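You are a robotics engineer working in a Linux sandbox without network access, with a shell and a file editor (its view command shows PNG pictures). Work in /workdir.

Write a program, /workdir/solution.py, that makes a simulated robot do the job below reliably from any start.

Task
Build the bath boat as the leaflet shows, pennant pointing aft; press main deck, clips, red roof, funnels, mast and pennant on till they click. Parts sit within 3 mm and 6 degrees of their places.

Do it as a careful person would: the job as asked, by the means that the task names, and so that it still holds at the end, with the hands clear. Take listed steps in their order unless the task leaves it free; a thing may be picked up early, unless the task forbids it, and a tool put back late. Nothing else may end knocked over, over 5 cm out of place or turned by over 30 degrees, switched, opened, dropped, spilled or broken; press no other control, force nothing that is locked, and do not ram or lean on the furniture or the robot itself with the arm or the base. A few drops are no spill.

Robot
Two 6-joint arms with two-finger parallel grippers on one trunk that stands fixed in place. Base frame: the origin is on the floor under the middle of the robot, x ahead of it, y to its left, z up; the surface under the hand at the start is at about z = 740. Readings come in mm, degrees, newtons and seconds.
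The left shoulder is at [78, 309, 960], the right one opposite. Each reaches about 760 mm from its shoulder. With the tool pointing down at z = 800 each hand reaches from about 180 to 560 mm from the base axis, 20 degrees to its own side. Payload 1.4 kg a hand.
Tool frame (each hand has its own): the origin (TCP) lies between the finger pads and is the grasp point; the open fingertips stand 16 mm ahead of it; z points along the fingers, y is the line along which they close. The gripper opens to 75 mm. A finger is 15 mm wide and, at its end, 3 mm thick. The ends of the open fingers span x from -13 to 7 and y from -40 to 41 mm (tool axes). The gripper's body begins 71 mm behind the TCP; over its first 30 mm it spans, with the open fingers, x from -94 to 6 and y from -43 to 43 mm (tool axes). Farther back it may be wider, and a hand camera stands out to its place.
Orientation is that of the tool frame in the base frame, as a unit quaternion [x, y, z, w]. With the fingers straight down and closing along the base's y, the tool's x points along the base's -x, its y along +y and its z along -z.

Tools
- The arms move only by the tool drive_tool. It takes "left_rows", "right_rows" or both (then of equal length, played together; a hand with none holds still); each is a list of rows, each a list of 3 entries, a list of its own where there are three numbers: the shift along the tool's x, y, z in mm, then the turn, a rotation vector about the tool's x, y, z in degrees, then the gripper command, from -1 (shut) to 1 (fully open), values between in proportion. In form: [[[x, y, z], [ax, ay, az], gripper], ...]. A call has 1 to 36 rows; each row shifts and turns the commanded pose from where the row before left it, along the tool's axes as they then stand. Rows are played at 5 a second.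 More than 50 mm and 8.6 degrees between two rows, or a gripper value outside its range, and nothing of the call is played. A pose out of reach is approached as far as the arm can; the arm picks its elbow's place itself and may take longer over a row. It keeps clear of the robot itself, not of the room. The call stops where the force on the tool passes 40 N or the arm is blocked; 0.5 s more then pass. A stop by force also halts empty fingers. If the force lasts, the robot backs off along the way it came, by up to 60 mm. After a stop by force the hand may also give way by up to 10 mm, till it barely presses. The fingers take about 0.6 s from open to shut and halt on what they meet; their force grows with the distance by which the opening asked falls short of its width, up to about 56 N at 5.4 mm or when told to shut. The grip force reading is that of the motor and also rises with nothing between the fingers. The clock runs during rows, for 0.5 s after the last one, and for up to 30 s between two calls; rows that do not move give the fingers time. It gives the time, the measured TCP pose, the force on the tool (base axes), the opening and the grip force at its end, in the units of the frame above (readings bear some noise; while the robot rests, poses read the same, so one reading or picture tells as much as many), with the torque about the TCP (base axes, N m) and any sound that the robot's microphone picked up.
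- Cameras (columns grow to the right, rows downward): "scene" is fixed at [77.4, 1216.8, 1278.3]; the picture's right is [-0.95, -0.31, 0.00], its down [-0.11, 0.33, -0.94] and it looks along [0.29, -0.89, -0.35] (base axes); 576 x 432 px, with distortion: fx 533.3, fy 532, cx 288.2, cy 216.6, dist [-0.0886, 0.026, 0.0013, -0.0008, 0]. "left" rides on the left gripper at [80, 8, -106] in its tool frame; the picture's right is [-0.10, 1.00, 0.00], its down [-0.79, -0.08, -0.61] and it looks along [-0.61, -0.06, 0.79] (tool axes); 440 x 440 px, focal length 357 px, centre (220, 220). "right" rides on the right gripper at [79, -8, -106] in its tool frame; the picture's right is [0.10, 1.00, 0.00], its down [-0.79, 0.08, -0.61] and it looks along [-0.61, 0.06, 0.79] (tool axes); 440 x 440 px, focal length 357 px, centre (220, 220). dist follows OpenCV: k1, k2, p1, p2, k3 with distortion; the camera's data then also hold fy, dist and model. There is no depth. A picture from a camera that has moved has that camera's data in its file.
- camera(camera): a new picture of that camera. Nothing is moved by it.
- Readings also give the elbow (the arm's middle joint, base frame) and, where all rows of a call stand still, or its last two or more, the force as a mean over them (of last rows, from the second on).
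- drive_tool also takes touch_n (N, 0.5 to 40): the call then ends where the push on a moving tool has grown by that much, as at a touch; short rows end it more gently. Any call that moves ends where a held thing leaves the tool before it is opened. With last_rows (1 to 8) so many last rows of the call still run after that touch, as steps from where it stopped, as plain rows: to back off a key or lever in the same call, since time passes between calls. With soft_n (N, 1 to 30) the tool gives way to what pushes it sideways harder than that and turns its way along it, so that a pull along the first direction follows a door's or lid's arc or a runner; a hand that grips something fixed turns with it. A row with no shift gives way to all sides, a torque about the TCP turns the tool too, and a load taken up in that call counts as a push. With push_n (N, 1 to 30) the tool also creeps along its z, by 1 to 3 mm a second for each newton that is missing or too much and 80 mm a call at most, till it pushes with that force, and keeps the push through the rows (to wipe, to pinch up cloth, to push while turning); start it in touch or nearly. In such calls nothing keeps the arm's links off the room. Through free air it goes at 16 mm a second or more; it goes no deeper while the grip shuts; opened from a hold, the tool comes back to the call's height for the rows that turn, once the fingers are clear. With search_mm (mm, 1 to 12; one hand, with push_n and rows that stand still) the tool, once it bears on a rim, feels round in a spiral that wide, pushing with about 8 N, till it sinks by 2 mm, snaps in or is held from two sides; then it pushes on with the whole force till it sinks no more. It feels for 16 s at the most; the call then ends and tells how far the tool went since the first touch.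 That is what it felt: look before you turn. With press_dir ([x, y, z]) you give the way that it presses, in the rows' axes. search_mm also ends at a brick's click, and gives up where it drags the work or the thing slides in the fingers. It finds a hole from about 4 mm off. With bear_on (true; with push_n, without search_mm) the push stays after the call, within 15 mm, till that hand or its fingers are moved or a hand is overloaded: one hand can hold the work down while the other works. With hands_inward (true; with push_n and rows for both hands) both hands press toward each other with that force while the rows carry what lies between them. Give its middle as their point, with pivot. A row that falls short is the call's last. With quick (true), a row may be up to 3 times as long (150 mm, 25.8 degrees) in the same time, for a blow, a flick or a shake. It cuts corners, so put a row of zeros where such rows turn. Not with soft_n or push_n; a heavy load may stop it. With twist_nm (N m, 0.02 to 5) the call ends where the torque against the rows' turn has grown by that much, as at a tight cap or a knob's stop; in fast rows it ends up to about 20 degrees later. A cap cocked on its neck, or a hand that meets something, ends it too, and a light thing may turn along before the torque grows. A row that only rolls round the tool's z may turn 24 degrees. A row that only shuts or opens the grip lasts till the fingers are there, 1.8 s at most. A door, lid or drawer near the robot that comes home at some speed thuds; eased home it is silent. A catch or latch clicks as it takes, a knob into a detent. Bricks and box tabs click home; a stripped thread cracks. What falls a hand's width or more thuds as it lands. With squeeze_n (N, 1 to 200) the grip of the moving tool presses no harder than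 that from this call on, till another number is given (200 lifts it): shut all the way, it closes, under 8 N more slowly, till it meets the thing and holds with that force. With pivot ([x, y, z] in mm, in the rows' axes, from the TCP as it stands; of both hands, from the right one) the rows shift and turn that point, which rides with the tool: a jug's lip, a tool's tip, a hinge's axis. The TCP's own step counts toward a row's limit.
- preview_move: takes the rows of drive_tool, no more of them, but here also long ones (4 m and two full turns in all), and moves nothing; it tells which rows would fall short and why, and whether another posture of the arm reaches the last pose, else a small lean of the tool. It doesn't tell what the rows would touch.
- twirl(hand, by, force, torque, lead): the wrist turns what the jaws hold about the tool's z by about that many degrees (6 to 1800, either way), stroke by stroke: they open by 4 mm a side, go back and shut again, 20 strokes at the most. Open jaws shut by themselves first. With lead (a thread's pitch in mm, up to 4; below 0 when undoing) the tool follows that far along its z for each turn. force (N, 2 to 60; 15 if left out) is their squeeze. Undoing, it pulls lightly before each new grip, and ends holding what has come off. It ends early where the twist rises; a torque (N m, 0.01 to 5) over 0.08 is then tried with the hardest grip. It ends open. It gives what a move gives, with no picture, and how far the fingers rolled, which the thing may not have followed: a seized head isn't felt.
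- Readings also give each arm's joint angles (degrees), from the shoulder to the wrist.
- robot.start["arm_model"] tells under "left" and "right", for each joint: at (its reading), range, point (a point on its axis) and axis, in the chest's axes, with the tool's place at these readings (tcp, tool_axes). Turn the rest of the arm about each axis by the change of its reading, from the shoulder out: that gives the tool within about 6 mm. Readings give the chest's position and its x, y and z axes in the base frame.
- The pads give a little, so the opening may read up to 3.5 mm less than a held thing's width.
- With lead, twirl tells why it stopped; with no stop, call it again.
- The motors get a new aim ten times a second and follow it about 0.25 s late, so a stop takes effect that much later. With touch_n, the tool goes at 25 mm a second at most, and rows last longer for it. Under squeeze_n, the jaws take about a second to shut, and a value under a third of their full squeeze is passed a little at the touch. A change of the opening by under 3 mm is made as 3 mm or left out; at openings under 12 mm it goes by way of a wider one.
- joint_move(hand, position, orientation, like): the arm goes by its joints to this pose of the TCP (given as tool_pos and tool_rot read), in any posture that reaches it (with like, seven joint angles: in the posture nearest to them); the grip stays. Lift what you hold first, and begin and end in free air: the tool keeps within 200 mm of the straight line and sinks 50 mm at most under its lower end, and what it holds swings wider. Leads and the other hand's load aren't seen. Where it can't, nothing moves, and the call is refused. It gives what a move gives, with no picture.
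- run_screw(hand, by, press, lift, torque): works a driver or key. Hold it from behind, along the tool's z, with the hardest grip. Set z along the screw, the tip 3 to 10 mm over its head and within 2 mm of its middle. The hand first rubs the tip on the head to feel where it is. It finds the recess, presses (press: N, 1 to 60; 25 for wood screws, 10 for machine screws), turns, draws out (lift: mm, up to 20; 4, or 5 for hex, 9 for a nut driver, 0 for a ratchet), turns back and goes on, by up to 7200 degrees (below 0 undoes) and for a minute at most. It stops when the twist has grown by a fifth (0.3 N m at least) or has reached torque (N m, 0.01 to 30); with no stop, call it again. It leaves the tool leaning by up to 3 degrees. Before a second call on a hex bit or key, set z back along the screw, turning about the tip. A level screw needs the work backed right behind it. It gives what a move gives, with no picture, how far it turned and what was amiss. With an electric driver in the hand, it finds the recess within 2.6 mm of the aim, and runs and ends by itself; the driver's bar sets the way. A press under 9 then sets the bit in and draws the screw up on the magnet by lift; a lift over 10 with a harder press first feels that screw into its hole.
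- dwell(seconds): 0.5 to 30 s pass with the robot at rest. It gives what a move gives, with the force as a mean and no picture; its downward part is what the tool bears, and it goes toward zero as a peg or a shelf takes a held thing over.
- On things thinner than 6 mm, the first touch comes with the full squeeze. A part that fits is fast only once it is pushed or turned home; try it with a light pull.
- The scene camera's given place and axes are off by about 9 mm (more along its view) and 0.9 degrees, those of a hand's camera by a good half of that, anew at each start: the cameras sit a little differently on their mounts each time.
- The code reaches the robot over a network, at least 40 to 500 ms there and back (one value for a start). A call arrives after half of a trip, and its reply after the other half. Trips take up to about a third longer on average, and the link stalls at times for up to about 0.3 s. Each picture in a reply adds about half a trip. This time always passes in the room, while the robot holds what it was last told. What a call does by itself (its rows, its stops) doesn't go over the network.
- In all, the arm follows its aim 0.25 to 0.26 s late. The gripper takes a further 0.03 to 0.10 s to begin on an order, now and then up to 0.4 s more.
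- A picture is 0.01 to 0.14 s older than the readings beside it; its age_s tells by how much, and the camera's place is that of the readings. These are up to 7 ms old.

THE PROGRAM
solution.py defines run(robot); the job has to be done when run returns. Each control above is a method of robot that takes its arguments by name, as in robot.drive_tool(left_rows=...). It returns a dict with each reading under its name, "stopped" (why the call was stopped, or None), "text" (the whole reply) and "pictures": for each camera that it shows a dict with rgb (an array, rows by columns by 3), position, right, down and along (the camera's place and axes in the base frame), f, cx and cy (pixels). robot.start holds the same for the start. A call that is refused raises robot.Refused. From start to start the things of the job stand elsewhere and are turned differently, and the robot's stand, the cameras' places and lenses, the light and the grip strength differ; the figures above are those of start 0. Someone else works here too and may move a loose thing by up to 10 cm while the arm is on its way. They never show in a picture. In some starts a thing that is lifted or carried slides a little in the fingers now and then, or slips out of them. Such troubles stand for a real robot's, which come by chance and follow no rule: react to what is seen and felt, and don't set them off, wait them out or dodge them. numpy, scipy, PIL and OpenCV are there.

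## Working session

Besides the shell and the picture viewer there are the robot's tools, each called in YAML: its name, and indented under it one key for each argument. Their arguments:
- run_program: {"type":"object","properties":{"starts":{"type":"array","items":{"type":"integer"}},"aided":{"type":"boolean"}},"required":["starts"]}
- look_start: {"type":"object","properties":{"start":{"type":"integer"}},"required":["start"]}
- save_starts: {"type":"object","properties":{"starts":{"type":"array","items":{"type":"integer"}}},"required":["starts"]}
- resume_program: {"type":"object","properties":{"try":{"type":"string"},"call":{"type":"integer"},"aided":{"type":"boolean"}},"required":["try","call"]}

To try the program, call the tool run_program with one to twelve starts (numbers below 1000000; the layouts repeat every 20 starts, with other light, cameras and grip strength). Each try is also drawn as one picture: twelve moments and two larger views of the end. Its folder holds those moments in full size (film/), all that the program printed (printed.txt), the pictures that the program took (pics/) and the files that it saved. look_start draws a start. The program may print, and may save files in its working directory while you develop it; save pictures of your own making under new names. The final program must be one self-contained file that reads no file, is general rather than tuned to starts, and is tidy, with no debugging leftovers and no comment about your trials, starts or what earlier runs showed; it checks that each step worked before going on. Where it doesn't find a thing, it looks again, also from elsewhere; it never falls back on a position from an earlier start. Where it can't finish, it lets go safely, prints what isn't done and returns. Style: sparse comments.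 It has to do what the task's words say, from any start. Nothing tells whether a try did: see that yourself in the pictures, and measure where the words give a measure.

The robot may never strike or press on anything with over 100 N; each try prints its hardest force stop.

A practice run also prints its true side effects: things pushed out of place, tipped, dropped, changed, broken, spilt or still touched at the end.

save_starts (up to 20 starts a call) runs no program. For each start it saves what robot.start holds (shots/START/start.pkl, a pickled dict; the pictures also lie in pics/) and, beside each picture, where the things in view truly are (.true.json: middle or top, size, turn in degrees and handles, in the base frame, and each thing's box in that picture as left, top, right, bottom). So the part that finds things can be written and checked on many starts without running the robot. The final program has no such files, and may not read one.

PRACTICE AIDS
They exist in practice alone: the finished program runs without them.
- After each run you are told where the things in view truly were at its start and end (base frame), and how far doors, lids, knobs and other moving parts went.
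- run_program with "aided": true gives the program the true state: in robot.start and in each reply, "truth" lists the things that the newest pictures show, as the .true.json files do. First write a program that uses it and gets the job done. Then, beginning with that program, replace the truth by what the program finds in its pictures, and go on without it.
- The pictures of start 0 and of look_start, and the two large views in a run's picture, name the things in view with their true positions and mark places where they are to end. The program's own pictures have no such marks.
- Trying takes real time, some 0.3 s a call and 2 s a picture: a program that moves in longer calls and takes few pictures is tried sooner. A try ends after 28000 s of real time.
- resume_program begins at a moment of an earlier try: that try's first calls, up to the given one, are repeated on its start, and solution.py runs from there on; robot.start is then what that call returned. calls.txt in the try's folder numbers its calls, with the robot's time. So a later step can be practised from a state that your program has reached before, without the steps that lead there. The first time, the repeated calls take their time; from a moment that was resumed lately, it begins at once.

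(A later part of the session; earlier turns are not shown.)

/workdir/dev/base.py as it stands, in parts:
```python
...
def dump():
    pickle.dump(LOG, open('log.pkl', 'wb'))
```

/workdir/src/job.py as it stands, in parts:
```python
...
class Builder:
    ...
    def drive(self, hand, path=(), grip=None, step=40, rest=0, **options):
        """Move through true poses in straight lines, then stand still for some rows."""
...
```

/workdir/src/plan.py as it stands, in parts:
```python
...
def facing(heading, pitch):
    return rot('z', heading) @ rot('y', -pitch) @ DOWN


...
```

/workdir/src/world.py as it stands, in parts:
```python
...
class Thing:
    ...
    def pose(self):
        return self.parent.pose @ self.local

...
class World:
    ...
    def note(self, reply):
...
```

```bash
cd /workdir; cat src/plan.py src/job.py; cat dev/hook.py dev/mk.py
```

```text
from world import *

FINGERTIP = np.array([0.5, 0.0, 16.0])


def raised(T, by):
    return pose(p=(0, 0, by)) @ T


def facing(heading, pitch):
    return rot('z', heading) @ rot('y', -pitch) @ DOWN


def box_gap(points, low, high):
    return np.maximum(np.subtract(low, points), np.subtract(points, high)).max(1)


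def clearance(hand, T, points, opening, closed=None, load=None):
    """Least distance from the gripper at pose T, and from its load, to the points and to the table."""
    corners = np.array([[5.1, 3, 16], [-2.7, 3, 16], [8, 4, 13], [-94, 30, -60], [12, 30, -60]]) + [0, opening / 2, 0]
    lens = apply(hand.mount, np.array([[x, y, z] for x in (-26, 26) for y in (-26, 26) for z in (-30, 5)]))
    gaps = [apply(T, np.vstack([corners, corners * [1, -1, 1], lens]))[:, 2].min() - TRAY]
    if load is not None:
        gaps.append(apply(T @ load.local, load.shape.V)[:, 2].min() - TRAY)
    p = apply(inv(T), points[points[:, 2] > min(gaps) + TRAY - 30])
    if len(p):
        x, y, z = p[:, 0], np.abs(p[:, 1]), p[:, 2]
        far, outer = np.interp(z, FINGER[:, 0], FINGER[:, 2]), np.interp(z, FINGER[:, 0], FINGER[:, 4])
        inner = (opening if closed is None else closed) / 2
        gaps.append(np.max([z - 16, x - 8.5, (far - x) * 0.74, inner - y, (y - opening / 2 - outer) * 0.95], 0).min())
        gaps.append(box_gap(p, (-94, -65, -200), (12, 65, -60)).min())
        gaps.append(box_gap(apply(inv(hand.mount), p), (-26, -26, -30), (26, 26, 5)).min())
        if load is not None:
            gaps.append(box_gap(apply(inv(load.local), p), load.shape.V.min(0), load.shape.V.max(0)).min())
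    return min(gaps)


def obstacles(world, without=(), near=None):
    things = [t for t in world.known() if t not in without and not isinstance(t.parent, Hand)]
    points = np.vstack([np.zeros((0, 3))] + [apply(t.pose, t.shape.skin) for t in things])
    return points if near is None else points[norm(points - near[:3, 3]) < 190]


def margin(hand, T):
    return posture(hand.side, hand.reading_for(T))[2]


def sweep(side, start, end):
    """Poses from one to the other, on an arc about the arm's base and without a turn past the wrist's stop."""
    base = np.array([60.0, 300.0 if side == 'left' else -300.0, 0.0])

    def polar(T):
        x, y, z = T[:3, 3] - base
        heading = np.degrees(np.arctan2(y, x))
        R = rot('z', -heading) @ T[:3, :3] @ DOWN
        lean = Rotation.from_matrix(R @ rot('z', -yaw_of(R))).as_rotvec(degrees=True)
        return np.r_[np.hypot(x, y), z, heading, yaw_of(R), lean]

    def cartesian(q):
        R = Rotation.from_rotvec(q[4:], degrees=True).as_matrix() @ rot('z', q[3]) @ DOWN
        return at(*base, q[2]) @ pose(R, (q[0], 0, q[1]))

    a, b = polar(start), polar(end)
    n = int(max(norm(start[:3, 3] - end[:3, 3]) / 30, norm((b - a)[3:]) / 12)) + 1
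    return [cartesian(a + (b - a) * k / n) for k in range(1, n + 1)]


def route(world, hand, goal, load=None, opening=75):
    """Up, over and down, as low as keeps the hand and its load clear of everything."""
    points = obstacles(world)
    for height in np.arange(min(hand.pose[2, 3], goal[2, 3]), 1040, 12):
        start, end = (raised(T, max(height - T[2, 3], 0)) for T in (hand.pose, goal))
        path = [start] + sweep(hand.side, start, end)
        if all(clearance(hand, T, points, opening, 0, load) > 11 for T in path):
            break
    return path + [goal]


def viewpoint(world, hand, spot, distance=270, turn=0, load=None):
    """A pose from which a spot shows just below the fingers, or None."""
    base = (60, 300 if hand.side == 'left' else -300)
    heading = np.degrees(np.arctan2(spot[1] - base[1], spot[0] - base[0])) + turn
    points = obstacles(world)
    for pitch in range(10, 50, 5):
        R = facing(heading, pitch)
        T = pose(R, spot - R @ apply(hand.mount, distance * unit(np.array([0, -0.32, 1]))))
        if margin(hand, T) > 10 and clearance(hand, T, points, 75, 0, load) > 20:
            return T
    return None


class Grasp:
    def __init__(self, hand, hold, width, opening, spin, cost):
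        self.hand, self.hold, self.width, self.opening, self.spin, self.cost = hand, hold, width, opening, spin, cost


def plan_grasp(world, thing, goal, spins=(0,)):
    """The best way for either hand to hold a thing both where it is and where it is to go."""
    ends = thing.pose, goal
    others = [obstacles(world, [thing], T) for T in ends]
    options = []
    for rank, (point, width, headings) in enumerate(GRIPS[thing.kind]):
        for heading, pitch, hand in product(headings, range(-5, 50, 5), world.hands.values()):
            R = facing(heading, pitch)
            hold = pose(R, point - R @ FINGERTIP)
            room = posture(hand.side, thing.pose @ hold)[2]
            for spin in spins if room > 0 else ():
                least = min(room, posture(hand.side, goal @ at(yaw=spin) @ hold)[2])
                if least > 0:
                    cost = rank + abs(pitch - 8) / 15 + 60 / (least + 5) + abs(spin) / 60
                    options.append(Grasp(hand, hold, width, min(width + 14, 75), spin, cost))
    best = None
    for grasp in sorted(options, key=lambda g: g.cost):
        if best and grasp.cost > best.cost:
            break
        tools = thing.pose @ grasp.hold, goal @ at(yaw=grasp.spin) @ grasp.hold
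        if min(margin(grasp.hand, raised(T, by)) for T in tools for by in (0, 45)) < 5:
            continue
        gap = min(clearance(grasp.hand, raised(T, by), points, grasp.opening, grasp.width - 3) + 5 * (by > 0)
                  for T, points in zip(tools, others) for by in (0, 20))
        grasp.cost += 0.6 * max(6 - gap, 0)
        grasp.gap = gap
        if gap > 0.5 and (best is None or grasp.cost < best.cost):
            best = grasp
    return best
from plan import *

SHUT = -1.0
SLIP = (0.7, 0.1, 0.7, 0.3, 1.5, 0.3)
BERTH = at(325, 15, TABLE, -90)


def grip_for(opening):
    return float(np.clip(opening / 37.5 - 1, -1, 1))


class Builder:
    def __init__(self, robot):
        self.robot, self.world = robot, World()
        self.world.note(robot.start)
        self.reply = robot.start
        self.grips = {side: 1.0 for side in self.world.hands}
        self.named = {'hull': self.world.hull}

    def load(self, hand):
        return next((thing for thing in self.world.things if thing.parent is hand), None)

    def drive(self, hand, path=(), grip=None, step=40, rest=0, **options):
        """Move through true poses in straight lines, then stand still for some rows."""
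        if grip is not None:
            self.grips[hand.side] = grip
        grip, rows, here = self.grips[hand.side], [], hand.read
        for target in map(hand.reading_for, path):
            move = untwist(inv(here) @ target)
            n = int(max(norm(move[:3]) / step, norm(move[3:]) / 8)) + 1
            shift = move[:3] / n
            for _ in range(n if norm(move) > 0.05 else 0):
                rows.append([shift.tolist(), (move[3:] / n).tolist(), grip])
                shift = shift @ twist(move / n)[:3, :3]
            here = target
        rows += [[[0, 0, 0], [0, 0, 0], grip]] * max(rest, not rows)
        for k in range(0, len(rows), 36):
            self.reply = self.robot.drive_tool(**{hand.side + '_rows': rows[k:k + 36]}, **options)
            self.world.note(self.reply)
            if self.reply['stopped']:
                break
        return self.reply

    def settle(self, hand, target, tolerance=0.5, tries=3):
        for _ in range(tries):
            error = untwist(inv(hand.pose) @ target)
            if norm(error[:3]) < tolerance and norm(error[3:]) < 0.6:
                break
            self.drive(hand, [target])

    def travel(self, hand, goal, grip=None):
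        load = self.load(hand)
        path = route(self.world, hand, goal, load, hand.opening if load else 75)
        return self.drive(hand, path, grip, 35 if load else 45)

    def picture(self, hand):
        return self.robot.camera(camera=hand.side)['pictures'][hand.side]

    def look(self, hand, fresh=()):
        load = self.load(hand)
        if load:
            self.world.doubt(load, SLIP, hand.pose @ at(*FINGERTIP))
        view = View(self.world, hand, self.picture(hand)['rgb'])
        view.follow_all(fresh)
        if fresh:
            view.search(fresh)
        return view

    def calibrate(self, hand):
        sign = 1 if hand.side == 'left' else -1
        self.drive(hand, sweep(hand.side, hand.pose, pose(facing(0, -10), (300, 300 * sign, 900))))
        shots = []
        for grip in (-1.0, 0.0, 1.0):
            self.drive(hand, grip=grip, rest=1)
            shots.append((self.picture(hand), hand.opening))
        given = shots[-1][0]
        axes = Rotation.from_matrix(np.c_[given['right'], given['down'], given['along']]).as_matrix()
        hand.mount, score = find_mount(inv(hand.read) @ pose(axes, given['position']),
                                       [(Picture(shot['rgb']), opening) for shot, opening in shots])
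        return score

    def park(self, hand):
        sign = 1 if hand.side == 'left' else -1
        self.travel(hand, pose(facing(0, 5), (330, 360 * sign, 930)), 1.0)

    def survey(self, hand, spots):
        for x, y in spots:
            T = viewpoint(self.world, hand, np.array([x, y, TRAY]))
            if T is not None:
                self.travel(hand, T)
                view = self.look(hand)
                lost = [t for t in self.world.things if not t.parent or (t in view.missed and t.parent is TABLE_TOP)]
                if lost:
                    view.search(lost)
        self.park(hand)

    def take(self, thing, grasp):
        hand = grasp.hand
        self.travel(hand, raised(thing.pose @ grasp.hold, 45), 1.0)
        view = self.look(hand)
        if thing not in view.seen:
            return False
        self.drive(hand, [raised(thing.pose @ grasp.hold, 25)], grip_for(grasp.opening), rest=1)
        self.drive(hand, [thing.pose @ grasp.hold], step=12)
        self.look(hand)
        self.settle(hand, thing.pose @ grasp.hold, 1.0)
        self.drive(hand, grip=SHUT, rest=4)
        local = inv(hand.pose) @ thing.pose
        point = apply(grasp.hold, FINGERTIP)
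        across = local[:3, :3] @ grasp.hold[:3, 1]
        tip = apply(local, point)
        R = Rotation.align_vectors([[0, 1, 0]], [across])[0].as_matrix() @ local[:3, :3]
        self.world.put(thing, hand, hand.pose @ pose(R, tip * [1, 0, 1] - R @ point),
                       (0.5, 0.3, 0.5, 0.8, 1.0, 0.8), hand.pose @ at(*FINGERTIP))
        return True

    def release(self, hand, thing, parent, opening, sigma):
        self.drive(hand, grip=grip_for(opening), rest=3)
        self.world.put(thing, parent, thing.pose, sigma)
        self.drive(hand, [raised(hand.pose, 45)], step=15)

    def berth(self):
        hull = self.world.hull
        grasp = plan_grasp(self.world, hull, BERTH)
        hand = grasp.hand
        self.take(hull, grasp)
        midway = at(BERTH[0, 3] + 15, hull.pose[1, 3], TABLE, yaw_of(hull.pose))
        self.drive(hand, [raised(T @ inv(hull.local), 1.5) for T in (hull.pose, midway, BERTH)], step=20)
        self.look(hand)
        self.settle(hand, BERTH @ inv(hull.local), 1.0)
        self.release(hand, hull, TABLE_TOP, 20, LOOSE)
        self.world.put(hull, TABLE_TOP, BERTH, (3, 3, 0.3, 0.2, 0.2, 2))
        self.look(hand)

    def fit_part(self, step):
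        name, kind, base, place, depth, clicks = step
        world, support = self.world, self.named[base]
        thing = next(t for t in world.known() if t.kind == kind and not t.placed)
        spins = (0,) if kind in SYMMETRY or 'sailor' in kind else (0, 30, -30, 60, -60)
        if kind == 'wheel':
            ups = [thing.local @ pose(rot('y', a)) for a in range(0, 360, 60)]
            thing.local = max(ups, key=lambda T: T[2, 2])
        grasp = plan_grasp(world, thing, support.pose @ at(*place), spins)
        hand = grasp.hand
        for other in world.hands.values():
            if other is not hand and abs(other.pose[1, 3]) < 300:
                self.park(other)
        if not self.take(thing, grasp):
            return False
        self.drive(hand, [raised(hand.pose, 30)], step=12)
        self.look(hand)

        def tool(lift):
            goal = support.pose @ at(*place, grasp.spin)
            return raised(goal, lift) @ inv(thing.local)

        self.travel(hand, tool(depth + 18))
        world.doubt(world.hull, (0.5, 0.5, 0, 0, 0, 0.3))
        self.look(hand)
        self.drive(hand, [tool(depth + 3)], step=10)
        self.look(hand)
        self.settle(hand, tool(depth + 2.5), 0.4, 4)
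        self.drive(hand, [tool(-4)], step=4, touch_n=9)
        self.look(hand)
        if clicks:
            self.drive(hand, [raised(hand.pose, -12)], step=2, touch_n=25)
            self.look(hand)
            self.drive(hand, [raised(hand.pose, 12)], step=4)
        self.release(hand, thing, support, grasp.opening, (1, 1, 2, 2, 2, 2))
        thing.placed, self.named[name] = True, thing
        world.doubt(world.hull, (1.5, 1.5, 0, 0, 0, 1))
        self.drive(hand, grip=1.0)
        self.look(hand)
        return True

    def build(self):
        left, right = self.world.hands.values()
        for hand in (left, right):
            self.calibrate(hand)
        self.survey(right, [(450, -330), (600, -330), (600, -190), (450, -190)])
        self.survey(left, [(450, 430), (600, 420), (600, 290), (450, 290), (520, 80)])
        self.berth()
        for step in STEPS:
            self.fit_part(step)


def run(robot):
    Builder(robot).build()

# ---- debug hooks (dev only)
import pickle, time as _time, traceback, os
np.set_printoptions(precision=1, suppress=True, linewidth=200, sign=' ')
LOG = []
CALLS = [0]
def _st(b):
    w = b.world
    return {t.key: (t.kind, t.pose) for t in w.known()}
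def _rel(b, hand):
    t = b.load(hand)
    st = getattr(b, 'dbg_step', None)
    if t and st and t.kind == st[1] and st[2] in b.named:
        T = inv(b.named[st[2]].pose @ at(*st[3])) @ t.pose
        if norm(T[:3, 3]) < 60:
            return 'rel %s' % np.r_[T[:3, 3], Rotation.from_matrix(T[:3, :3]).as_euler('zyx', degrees=True)[::-1]]
    return ''
class _Robot:
    def __init__(s, r): s.r = r; s.start = r.start; s.Refused = r.Refused
    def __getattr__(s, k):
        f = getattr(s.r, k)
        def g(**kw):
            CALLS[0] += 1
            return f(**kw)
        return g
_drive, _look, _pic = Builder.drive, Builder.look, Builder.picture
def drive(self, hand, path=(), grip=None, *a, **kw):
    path = list(path); p0 = hand.pose
    r = _drive(self, hand, path, grip, *a, **kw)
    s = hand.side
    print('%4d  %s d%s e%s F%s o%.1f %s %s %s %s' % (CALLS[0], s[0], (hand.pose[:3, 3] - p0[:3, 3]), (hand.pose[:3, 3] - path[-1][:3, 3]) if path else '', np.array(r[s + '_contact_force']).round().astype(int), r[s + '_opening'],
          {k: v for k, v in kw.items() if k not in ('step', 'rest')} or '', _rel(self, hand), r['stopped'] or '', {k: v for k, v in r.items() if not k.startswith(('left', 'right', 'chest', 'text', 'time_s', 'stopped', 'pictures', 'truth'))} or ''))
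    return r
def picture(self, hand):
    p = _pic(self, hand)
    LOG.append(dict(call=CALLS[0], side=hand.side, rgb=cv2.imencode('.png', p['rgb'])[1], before=pickle.dumps(self.world) if SAVE_WORLD else None))
    return p
def look(self, hand, *a, **kw):
    t0 = _time.process_time(); load = self.load(hand); l0 = load.local if load else None; p0 = hand.pose
    v = _look(self, hand, *a, **kw)
    LOG[-1].update(view=v)
    _flush(self)
    print('%4d LOOK#%d %s %s MISS%s %s %s %.1fs' % (CALLS[0], len(LOG) - 1, hand.side[0], ' '.join('%s:%d' % (t.key.split()[0][:5], f.score * 100) for t, f in v.seen.items()), [t.key for t in v.missed],
          'slip%s' % untwist(inv(at(*FINGERTIP)) @ load.local @ inv(l0) @ at(*FINGERTIP)) if load and load.parent is hand else '', _rel(self, hand), _time.process_time() - t0))
    return v
def _flush(b):
    for l in LOG:
        if 'view' in l:
            v = l.pop('view'); h = v.hand
            l.update(things=_st(b), C=h.pose @ h.mount, mount=h.mount, opening=h.opening, seen={t.key: f.score for t, f in v.seen.items()}, missed=[t.key for t in v.missed], step=getattr(b, 'dbg_step', None), read=h.read,
                     held=[t.key for t in b.world.things if t.parent is h], warmth=np.median(h.warmth))
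Builder.drive, Builder.look, Builder.picture = drive, look, picture
_fit = Builder.fit_part
def fit_part(self, step, *a, **kw):
    if step[0] == STOP_AT: raise KeyboardInterrupt
    self.dbg_step = step
    pickle.dump({k: v for k, v in self.__dict__.items() if k != 'robot'}, open('ck_%d.pkl' % CALLS[0], 'wb'))
    print('=====', step[0], 'call', CALLS[0], 't', self.reply['time_s'])
    r = _fit(self, step, *a, **kw)
    if step[0] in self.named: print('   PLACED', step[0], untwist(inv(at(*step[3])) @ self.named[step[0]].local), 'hull', self.world.hull.pose[:3, 3], round(yaw_of(self.world.hull.pose), 1))
    return r
Builder.fit_part = fit_part
_plan = plan_grasp
def plan_grasp(world, thing, *a, **kw):
    g = _plan(world, thing, *a, **kw)
    if g: print('   grasp', thing.key, g.hand.side, 'yaw', round(yaw_of((thing.pose @ g.hold)[:3, :3] @ DOWN)), 'pitch', round(180 - tilt_of(g.hold)), 'spin', g.spin, 'at', apply(g.hold, FINGERTIP), 'gap %.1f' % g.gap, 'thing', thing.pose[:3, 3], round(yaw_of(thing.pose), 1))
    else: print('   grasp NONE', thing.key)
    return g
def run(robot):
    b = Builder(_Robot(robot))
    try:
        if RESUME:
            b.__dict__.update(pickle.load(open(RESUME, 'rb'))); CALLS[0] = int(RESUME.split('_')[-1][:-4])
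            b.world.note(robot.start)
            if 'experiment' in globals(): experiment(b)
            else:
                for step in STEPS:
                    if step[0] not in b.named: b.fit_part(step)
        else:
            b.build()
    except KeyboardInterrupt:
        pass
    except Exception:
        print(traceback.format_exc())
    pickle.dump(LOG, open('log.pkl', 'wb'))
    print('\n' * 60)
"""mk.py [final] [stop=name] [resume=path] [exp=file] : builds ../solution.py"""
import sys,re
a=dict(x.split('=',1) if '=' in x else (x,1) for x in sys.argv[1:])
mods=['geo','vis','parts','kin','world','plan','job']
out=''
for m in mods:
    s=open(f'/workdir/src/{m}.py').read()
    s=re.sub(r'^from (%s) import \*\n'%'|'.join(mods),'',s,flags=re.M).strip('\n')
    out+=s+'\n\n\n'
out=out.rstrip('\n')+'\n'
if 'final' not in a:
    out+=f"\nSTOP_AT={a.get('stop')!r}\nRESUME={a.get('resume')!r}\nSAVE_WORLD={'save' in a}\n"+open('/workdir/dev/hook.py').read()
    out+='''
import sys as _sys, types as _types
_m = _types.ModuleType('solmod'); _m.__dict__.update(globals()); _sys.modules['solmod'] = _m
for _c in [v for v in list(globals().values()) if isinstance(v, type) and v.__module__ == Builder.__module__]: _c.__module__ = 'solmod'
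Frame.__reduce__ = lambda s: 'TABLE_TOP'
Thing.__getstate__ = lambda s: {k: v for k, v in s.__dict__.items() if k != 'shape'}
Thing.__setstate__ = lambda s, d: s.__dict__.update(d, shape=SHAPES[d['kind']])
'''
    if 'exp' in a: out+=open(a['exp']).read()
open('/workdir/solution.py','w').write(out)
compile(out,'solution.py','exec')
```

```bash
cd /workdir; cat runs/009_start0/printed.txt | grep -v '^$' | cut -c1-260; ls runs/009_start0 runs/009_start0/film; cat dev/v.py
```

```text
   1  l d[  20.3 -134.7 -112.6] e[ 1.7 -1.6  2.3] F[-1  1  1] o75.1    
   2  l d[-0.1  0.2 -0.3] e F[ 0  0  2] o0.0    
   4  l d[ 0.  -0.1  0. ] e F[ 1 -1  1] o38.0    
   6  l d[ 0.  -0.1  0. ] e F[ 0  0  0] o75.1    
   8  r d[ 63.4 190.6 -67.5] e[ 1.2  0.2 -0.1] F[ 0  0  1] o75.1    
   9  r d[-0.3  0.  -0.1] e F[-1 -1  1] o0.0    
  11  r d[ 0.  0.  0.] e F[ 0  0  0] o38.0    
  13  r d[ 0.  0.  0.] e F[ 0  0 -1] o75.1    
  15  r d[108.4 -29.4 -14.5] e[-2.1 -1.4 -1.2] F[-4  1  0] o75.1    
  16 LOOK#6 r  MISS[]   0.1s
  17  r d[134.6  -3.5  -8.9] e[ 0.7 -0.8  0.3] F[-8  1 -2] o75.1    
  18 LOOK#7 r mast:69 life:76 MISS[]   0.1s
  19  r d[   2.7  130.9    6. ] e[ 1.4  2.2  1.6] F[-7 -1 -1] o75.1    
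  20 LOOK#8 r sun:81 mast:61 wheel:69 roof:79 funne:75 life:71 MISS[]   0.1s
  21  r d[-138.3   -5.9    5.5] e[-0.1 -0.5  1.2] F[ 5  1  0] o75.1    
  22 LOOK#9 r sun:90 mast:65 orang:64 funne:79 penna:84 roof:80 funne:81 life:79 MISS[]   0.1s
  23  r d[ -83.9 -156.6   42.9] e[-1.5 -0.  -0.1] F[ 3  0  0] o75.1    
  24  l d[114.1 124.6 -29.7] e[-3.5  5.1 -3.5] F[ 1  0  0] o75.1    
  25 LOOK#10 l  MISS[]   0.1s
  26  l d[145.7 -13.6   1.7] e[ 1.7 -3.   3.4] F[-8 -1 -1] o75.1    
  27 LOOK#11 l cabin:76 clip:97 MISS[]   0.1s
  28  l d[  -4.1 -118.8   -5.8] e[-1.1 -0.4 -2.8] F[ 7  0  1] o75.1    
  29 LOOK#12 l clip:98 MISS[]   0.1s
  30  l d[-140.3    2.3    6.6] e[-0.1  1.2  0.2] F[ 4  0  0] o75.1    
  31 LOOK#13 l motor:82 cabin:74 clip:62 clip:75 MISS[]   0.1s
  32  l d[  72.4 -200.2    0.6] e[ 0.9 -1.9  1.1] F[-7  3 -1] o75.1    
  33 LOOK#14 l hull:74 funne:80 funne:90 MISS[]   0.2s
  34  l d[-163.1  263.7   54.5] e[ 0.7 -0.   0.4] F[ 3  1  0] o75.1    
   grasp hull 0 left yaw 0 pitch 10 spin 0 at [-98.6   0.   33. ] gap 27.6 thing [ 524.    57.1  740.2] -90.4
  35  l d[ 190.7 -204.2  -92.7] e[-1.2 -0.1  3.9] F[ 0  0  0] o75.1    
  36 LOOK#15 l hull:70 MISS[]   0.1s
  37  l d[ -0.5  -0.7 -24.7] e[-1.  -0.4 -1.1] F[-2  0  0] o16.2    
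  38  l d[  1.9   0.6 -23.3] e[ 0.9  0.2  0.6] F[ 0  0  2] o16.2    
  39 LOOK#16 l hull:68 MISS[]   0.1s
  40  l d[-1.6 -0.3 -2.2] e[-0.7  0.2 -1.5] F[ 4 -2  1] o16.2    
  41  l d[ 0.4  0.4 -0.2] e[-0.2  0.5 -1.7] F[ 0  0 -2] o16.2    
  42  l d[ 1.5 -0.7  1.9] e[ 1.3 -0.2  0.2] F[-1  0  0] o16.2    
  43  l d[ 0.  -0.2  0.5] e F[ 1  0  0] o7.5    
  44  l d[-201.   -45.6    1.3] e[-1.1 -3.9 -0.1] F[-3  3  2] o7.5    
  45 LOOK#17 l hull:46 MISS[] slip[-0.4 -0.  -0.2 -0.3 -0.3  0.1]  0.1s
  46  l d[ 1.1  2.1 -0.3] e[ 0.3 -1.9  1.4] F[ 2 -4  4] o7.5    
  47  l d[-0.2  0.1 -0.7] e[ 0.1 -1.8  0.7] F[-2  1 10] o7.5    
  48  l d[-0.3 -0.1  0.2] e[-0.2 -1.9  0.9] F[ 1 -2 10] o7.5    
  49  l d[-0.3  5.8 -3.7] e F[-2  0  0] o20.3    
  50  l d[  0.2   2.4  44.4] e[ 0.2  2.4 -0.6] F[-1 -1 -1] o20.3    
  51 LOOK#18 l hull:64 wheel:59 MISS[]   0.2s
===== motor call 51 t 61.3
   grasp motor 1 left yaw 1 pitch 0 spin 0 at [  0.   0.  10.] gap 3.0 thing [ 422.8  368.3  744.5] -89.5
  52  l d[102.9 250.6  -8. ] e[ 2.6  1.9  5.6] F[ 0  0  1] o75.1    
  53 LOOK#19 l cabin:86 motor:84 clip:69 clip:67 MISS['wheel 4']   0.1s
  54  l d[ -4.3  -0.8 -27.5] e[-0.5  1.5 -1.3] F[ 4  0  0] o62.1    
  55  l d[ -0.6  -3.1 -24.2] e[-1.1 -1.6 -0.6] F[ 0  0  1] o62.1    
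  56 LOOK#20 l wheel:45 cabin:68 motor:56 MISS[]   0.1s
  57  l d[ 2.   0.3 -0.3] e[ 0.9 -0.4 -0.3] F[-3  0  1] o62.1    
  58  l d[-0.2 -0.  -0. ] e[ 0.7 -0.4 -0.3] F[ 2  1  0] o62.1    
  59  l d[-0.6 -0.3  0.5] e F[ 0  1  1] o47.3    
  60  l d[-2.3 -0.2 28.7] e[-2.3 -0.2 -1.3] F[ 2  0 -1] o47.3    
  61 LOOK#21 l motor:72 wheel:42 cabin:86 MISS[] slip[ 0.2  0.   0.3  0.1 -0.1  0.1]  0.1s
  62  l d[ -95.2 -298.7   -0.8] e[-0.9 -1.4  2.2] F[ 0  0  1] o47.3  rel [ 1.5 -0.9 27.2  0.1 -0.3  0. ]  
  63 LOOK#22 l motor:49 hull:59 MISS[] slip[ 0.2  0.  -0.2  0.  -0.2 -0. ] rel [ 0.2  0.9 26.5  0.5 -0.1  0.2] 0.2s
  64  l d[ -0.2   0.4 -16.9] e[ 0.6  0.3 -0.4] F[ 0  0  1] o47.3  rel [-0.3  0.4  9.6 -0.2  0.1  0.1]  
  65 LOOK#23 l motor:45 hull:53 MISS[] slip[-0.3 -0.   0.   0.   2.6  0.1] rel [-0.5  0.4  9.2 -2.7  0.2  0.1] 0.1s
  66  l d[-2.6  0.1 -0.6] e[-1.   0.5 -0.9] F[ 5 -2 -2] o47.3  rel [-0.5 -1.1  8.6 -0.2 -0.1 -0.1]  
  67  l d[ 1.  -1.   1.4] e[ 0.  -0.5  0.5] F[ 0  1 -1] o47.3  rel [ 0.6  0.  10.   0.1 -0.2 -0.2]  
  68  l d[ 1.7 -1.   0.3] e[ 1.7 -1.5  0.8] F[ 1  0  0] o47.3  rel [ 1.5  1.7 10.3  0.1 -0.   0.3]  
  69  l d[-1.5  2.6 -1.2] e[ 0.2  1.1 -0.4] F[ 1 -1  0] o47.3  rel [-1.2  0.   9.1 -0.3  0.3 -0.1]  
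  70  l d[-0.5  0.6 -0.5] e[-0.3  1.7 12.6] F[-1  2  1] o47.3 {'touch_n': 9} rel [-1.8 -0.4  8.6 -0.2  0.3 -0.2] stopped in row 3 (left hand): the force on the tool changed by as much as was asked; the commanded pose now lies on the row's line, as far along as
  71 LOOK#24 l motor:48 hull:57 MISS[] slip[ 0.1 -0.   0.3 -0.1  1.4  0.2] rel [-2.5 -0.5  7.9 -1.6  0.5 -0.3] 0.1s
  72  l d[ 0.4 -0.4 -1.1] e F[-1  1  0] o61.2  rel [-2.1  0.1  6.8 -1.3  0.4 -0.2]  
  73  l d[-1.5 -1.3 45.2] e[-1.5 -1.3  0.2] F[ 0  1 -1] o61.2    
  74  l d[ 0.1  0.1  0. ] e F[ 0  0 -1] o75.1    
  75 LOOK#25 l hull:57 motor:50 MISS[]   0.1s
   PLACED motor [-1.9 -0.6  3.5 -1.5  3.3 -1.9] hull [ 324.7   16.2  740.3] -89.9
===== ballast call 75 t 84.6
Traceback (most recent call last):
  File "solution.py", line 1228, in run
    b.build()
    ~~~~~~~^^
  File "solution.py", line 1140, in build
    self.fit_part(step)
    ~~~~~~~~~~~~~^^^^^^
  File "solution.py", line 1207, in fit_part
    r = _fit(self, step, *a, **kw)
  File "solution.py", line 1094, in fit_part
    thing = next(t for t in world.known() if t.kind == kind and not t.placed)
StopIteration
runs/009_start0:
calls.txt
ck_51.pkl
ck_75.pkl
film
film.png
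log.pkl
pics
printed.txt
solution.py

runs/009_start0/film:
00_0s.png
01_6s.png
02_17s.png
03_23s.png
04_28s.png
05_40s.png
06_46s.png
07_56s.png
08_64s.png
09_70s.png
10_81s.png
11_85s.png
"""v.py run looks... [s=size] [c=cols] [z=x,y,half] [raw] : montage of logged looks"""
import sys; sys.path.insert(0,'/workdir/src'); sys.path.insert(0,'/workdir/dev')
import pickle,glob
from dbg import *
o=dict(x.split('=') if '=' in x else (x,1) for x in sys.argv[2:] if not x[0].isdigit()); ids=[]
for x in sys.argv[2:]:
    if x[0].isdigit(): ids+=list(range(int(x.split('-')[0]),int(x.split('-')[-1])+1))
L=pickle.load(open(glob.glob(f'/workdir/runs/{sys.argv[1]}*/log.pkl')[0],'rb')); ims=[]
crop=tuple(map(int,o['z'].split(','))) if 'z' in o else None
for i in ids:
    l=L[i]; rgb=cv2.imdecode(l['rgb'],1); scene={}
    if 'C' in l and 'raw' not in o: scene={'gripper':(gripper_shape(l['opening']),inv(l['mount'])),**{k:(SHAPES[kind],inv(l['C'])@T) for k,(kind,T) in l['things'].items()}}
    size=int(o.get('s',380)); im=draw_scene(scene,rgb,max(1,round(size/(2*crop[2] if crop else 440))),l.get('seen',()),l.get('missed',()),crop)
    im=cv2.resize(im,(size,size),interpolation=cv2.INTER_AREA); cv2.putText(im,str(i),(4,18),0,.6,(255,255,0),2); ims.append(im)
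montage(ims,int(o.get('c',4)),'/tmp/m.png')
```

```bash
cd /workdir; export OMP_NUM_THREADS=1 OPENBLAS_NUM_THREADS=1; python3 dev/v.py 009 10-13 19-25 s=400 c=4
```

```text
(no output)
```

View /tmp/m.png

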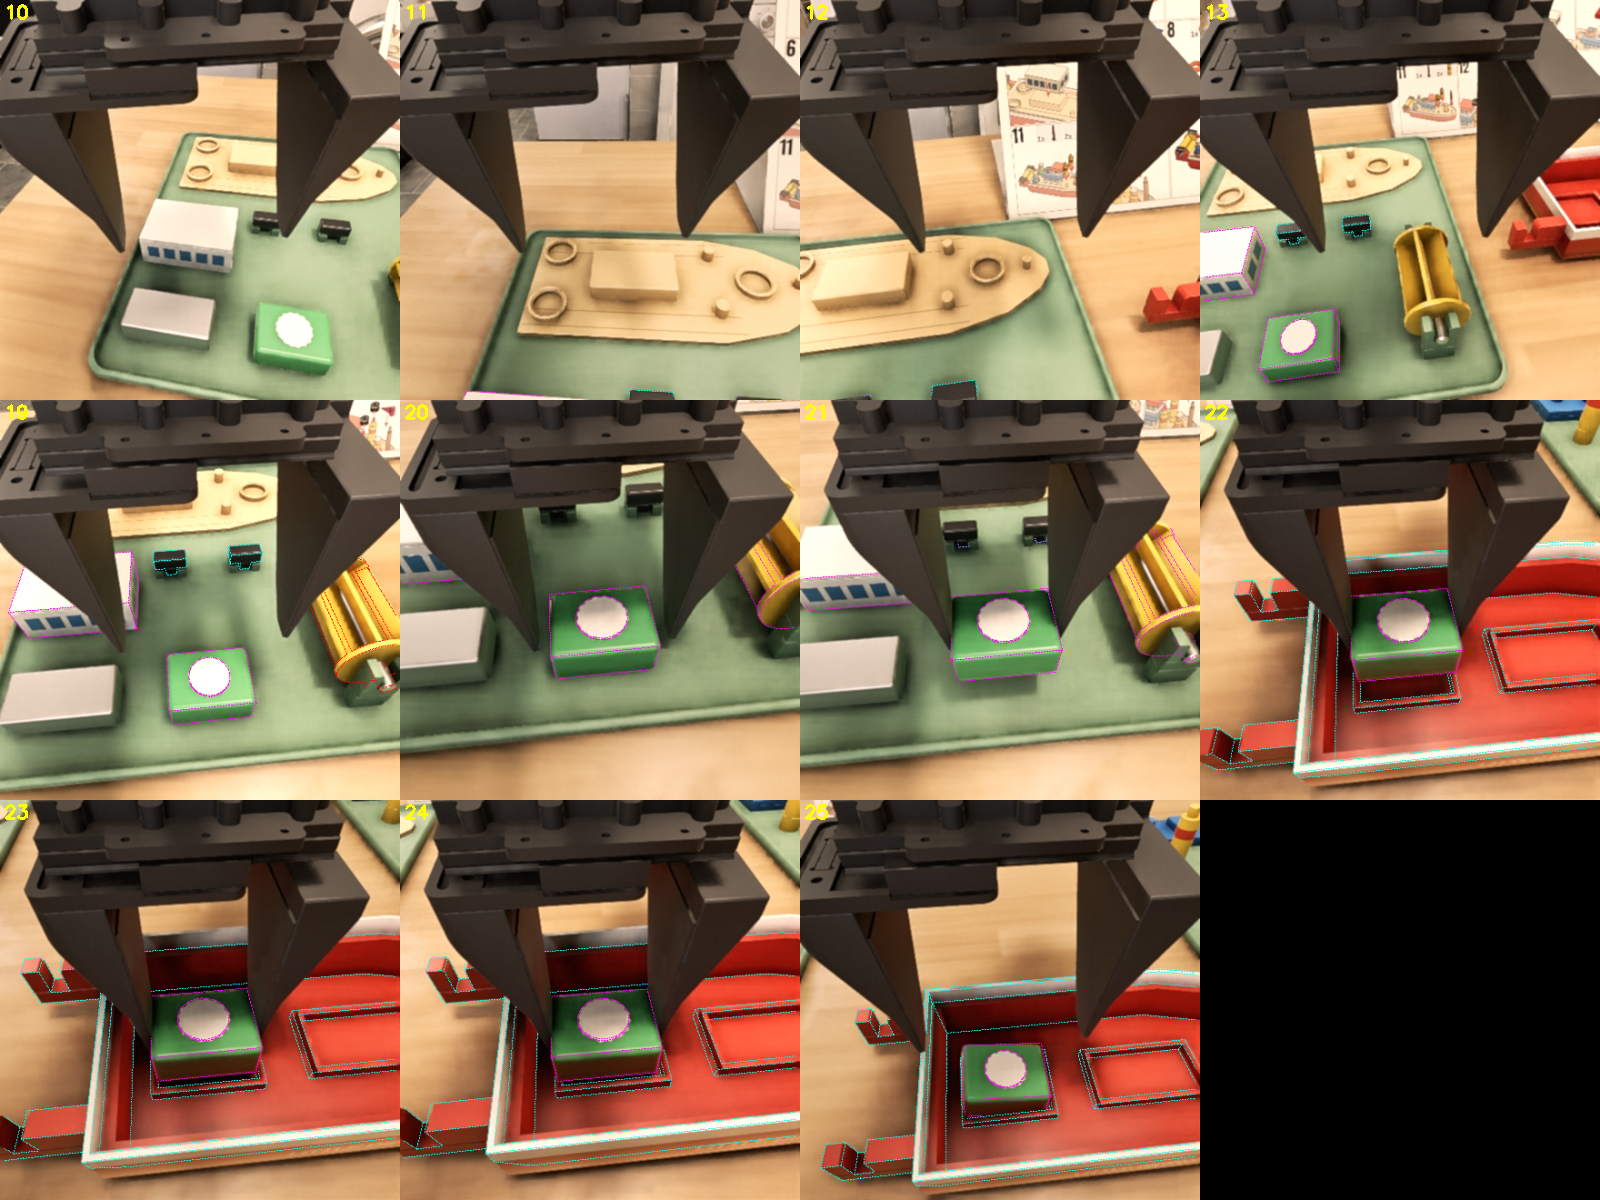

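```bash
cd /workdir; mkdir -p dev/exp; cat > dev/exp/e1.py <<'EOF'
def experiment(b):
    h = b.world.hands['left']; R = b.robot; rec = []
    b.drive(h, [pose(facing(0, 10), (325, 70, 830))])
    print({k: v for k, v in b.reply.items() if k.startswith('left')})
    def go(tag, rows, **kw):
        Rm = pose(facing(0, 10))[:3, :3]
        rr = [[(np.array(r[:3], float) @ Rm).tolist(), (np.array(r[3:] or [0, 0, 0], float) @ Rm).tolist(), 1.0] for r in map(list, rows)]
        r = R.drive_tool(left_rows=rr, **kw); b.world.note(r)
        rec.append(dict(tag=tag, rows=rows, T=h.read.copy(), q=r['left_joint angles'], F=r['left_contact_force'], t=r['time_s'], stopped=r['stopped']))
    go('rest', [[0, 0, 0]]); go('rest', [[0, 0, 0]] * 10); go('rest', [[0, 0, 0]] * 10)
    for ax in range(3):
        e = np.eye(3)[ax]
        for s in [1] * 10 + [-1] * 20 + [1] * 10:
            go('stair%d' % ax, [0.4 * s * e])
        go('rest', [[0, 0, 0]] * 10)
    for k in range(8):
        go('away', [[3, 4, 8]]); go('back', [[-3, -4, -8]])
    for k in range(8):
        go('loop', [[3, 4, 8], [0, 0, 0], [0, 0, 0], [-1.5, -2, -4], [-.75, -1, -2], [-.75, -1, -2]])
    for k in range(8):
        go('zero', [[0, 0, 0]])
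    for k in range(12):
        go('down', [[0, 0, -1.5]])
    pickle.dump(rec, open('rec.pkl', 'wb'))
EOF
python3 dev/mk.py resume=/workdir/runs/009_start0/ck_51.pkl exp=dev/exp/e1.py; sed -n 48,54p runs/009_start0/calls.txt
```

```text
48 58.9 s drive_tool
49 60.1 s drive_tool
50 61.3 s drive_tool
51 61.4 s camera
52 64.2 s drive_tool
53 64.3 s camera
54 65.4 s drive_tool
```

resume_program:
  try: "009_start0"
  call: 51

```text
start 0: the program ran to its end; ended at 212 s after 171 calls; force stops 0; side effects: none; picture: runs/010_start0/film.png
truly, at the start (base frame, mm): boat hull middle [522.0, 53.0, 762.0], turned -91.0 degrees; ballast weight middle [423.0, 450.0, 755.0], turned -90.0 degrees; clockwork motor middle [423.0, 365.0, 757.0], turned -90.0 degrees; paddle wheel middle [450.0, 272.0, 775.0], turned -90.0 degrees; saloon cabin middle [500.0, 450.0, 760.0], turned -90.0 degrees; sun deck middle [645.0, -170.0, 757.0], turned -90.0 degrees; wheelhouse middle [645.0, -265.0, 758.0], turned -90.0 degrees; life ring middle [570.0, -340.0, 749.0], turned -90.0 degrees; funnel crown middle [495.0, -150.0, 752.0], turned -90.0 degrees; funnel crown middle [495.0, -210.0, 752.0], turned -90.0 degrees; blue sailor middle [423.0, -330.0, 767.0], turned -90.0 degrees; green sailor middle [423.0, -160.0, 767.0], turned -90.0 degrees; orange sailor middle [423.0, -245.0, 767.0], turned -90.0 degrees; boat deck middle [627.0, 363.0, 755.0], turned -90.0 degrees; axle clip middle [530.0, 385.0, 756.0], turned -90.0 degrees; axle clip middle [530.0, 325.0, 756.0], turned -90.0 degrees
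truly, at the end (base frame, mm): boat hull middle [323.0, 15.0, 762.0], turned -90.0 degrees; ballast weight middle [423.0, 450.0, 755.0], turned -90.0 degrees; clockwork motor middle [423.0, 365.0, 757.0], turned -90.0 degrees; paddle wheel middle [450.0, 272.0, 775.0], turned -90.0 degrees; saloon cabin middle [500.0, 450.0, 760.0], turned -90.0 degrees; sun deck middle [645.0, -170.0, 757.0], turned -90.0 degrees; wheelhouse middle [645.0, -265.0, 758.0], turned -90.0 degrees; life ring middle [570.0, -340.0, 749.0], turned -90.0 degrees; funnel crown middle [495.0, -150.0, 752.0], turned -90.0 degrees; funnel crown middle [495.0, -210.0, 752.0], turned -90.0 degrees; blue sailor middle [423.0, -330.0, 767.0], turned -90.0 degrees; green sailor middle [423.0, -160.0, 767.0], turned -90.0 degrees; orange sailor middle [423.0, -245.0, 767.0], turned -90.0 degrees; boat deck middle [627.0, 363.0, 755.0], turned -90.0 degrees; axle clip middle [530.0, 385.0, 756.0], turned -90.0 degrees; axle clip middle [530.0, 325.0, 756.0], turned -90.0 degrees
  52  l d[  3.1 -50.    3.7] e[ 0.8 -0.3  2.6] F[-4  4  1] o20.3    
{'left_tool_pos': [324.1, 65.9, 832.1], 'left_tool_rot': [-0.02, 0.995, 0.0, 0.097], 'left_contact_force': [-4.1, 3.6, 0.7], 'left_wrist_torque': [0.0, -0.01, -0.05], 'left_opening': 20.3, 'left_gripper_force': 0.0, 'left_joint angles': [40.3, 24.5, 0.0, 108.6, 38.5, 97.4, 42.0], 'left_elbow': [158.8, 215.9, 1200.0], "left joints allow a turn about the tool's z of": [170.0, -70.0]}
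```

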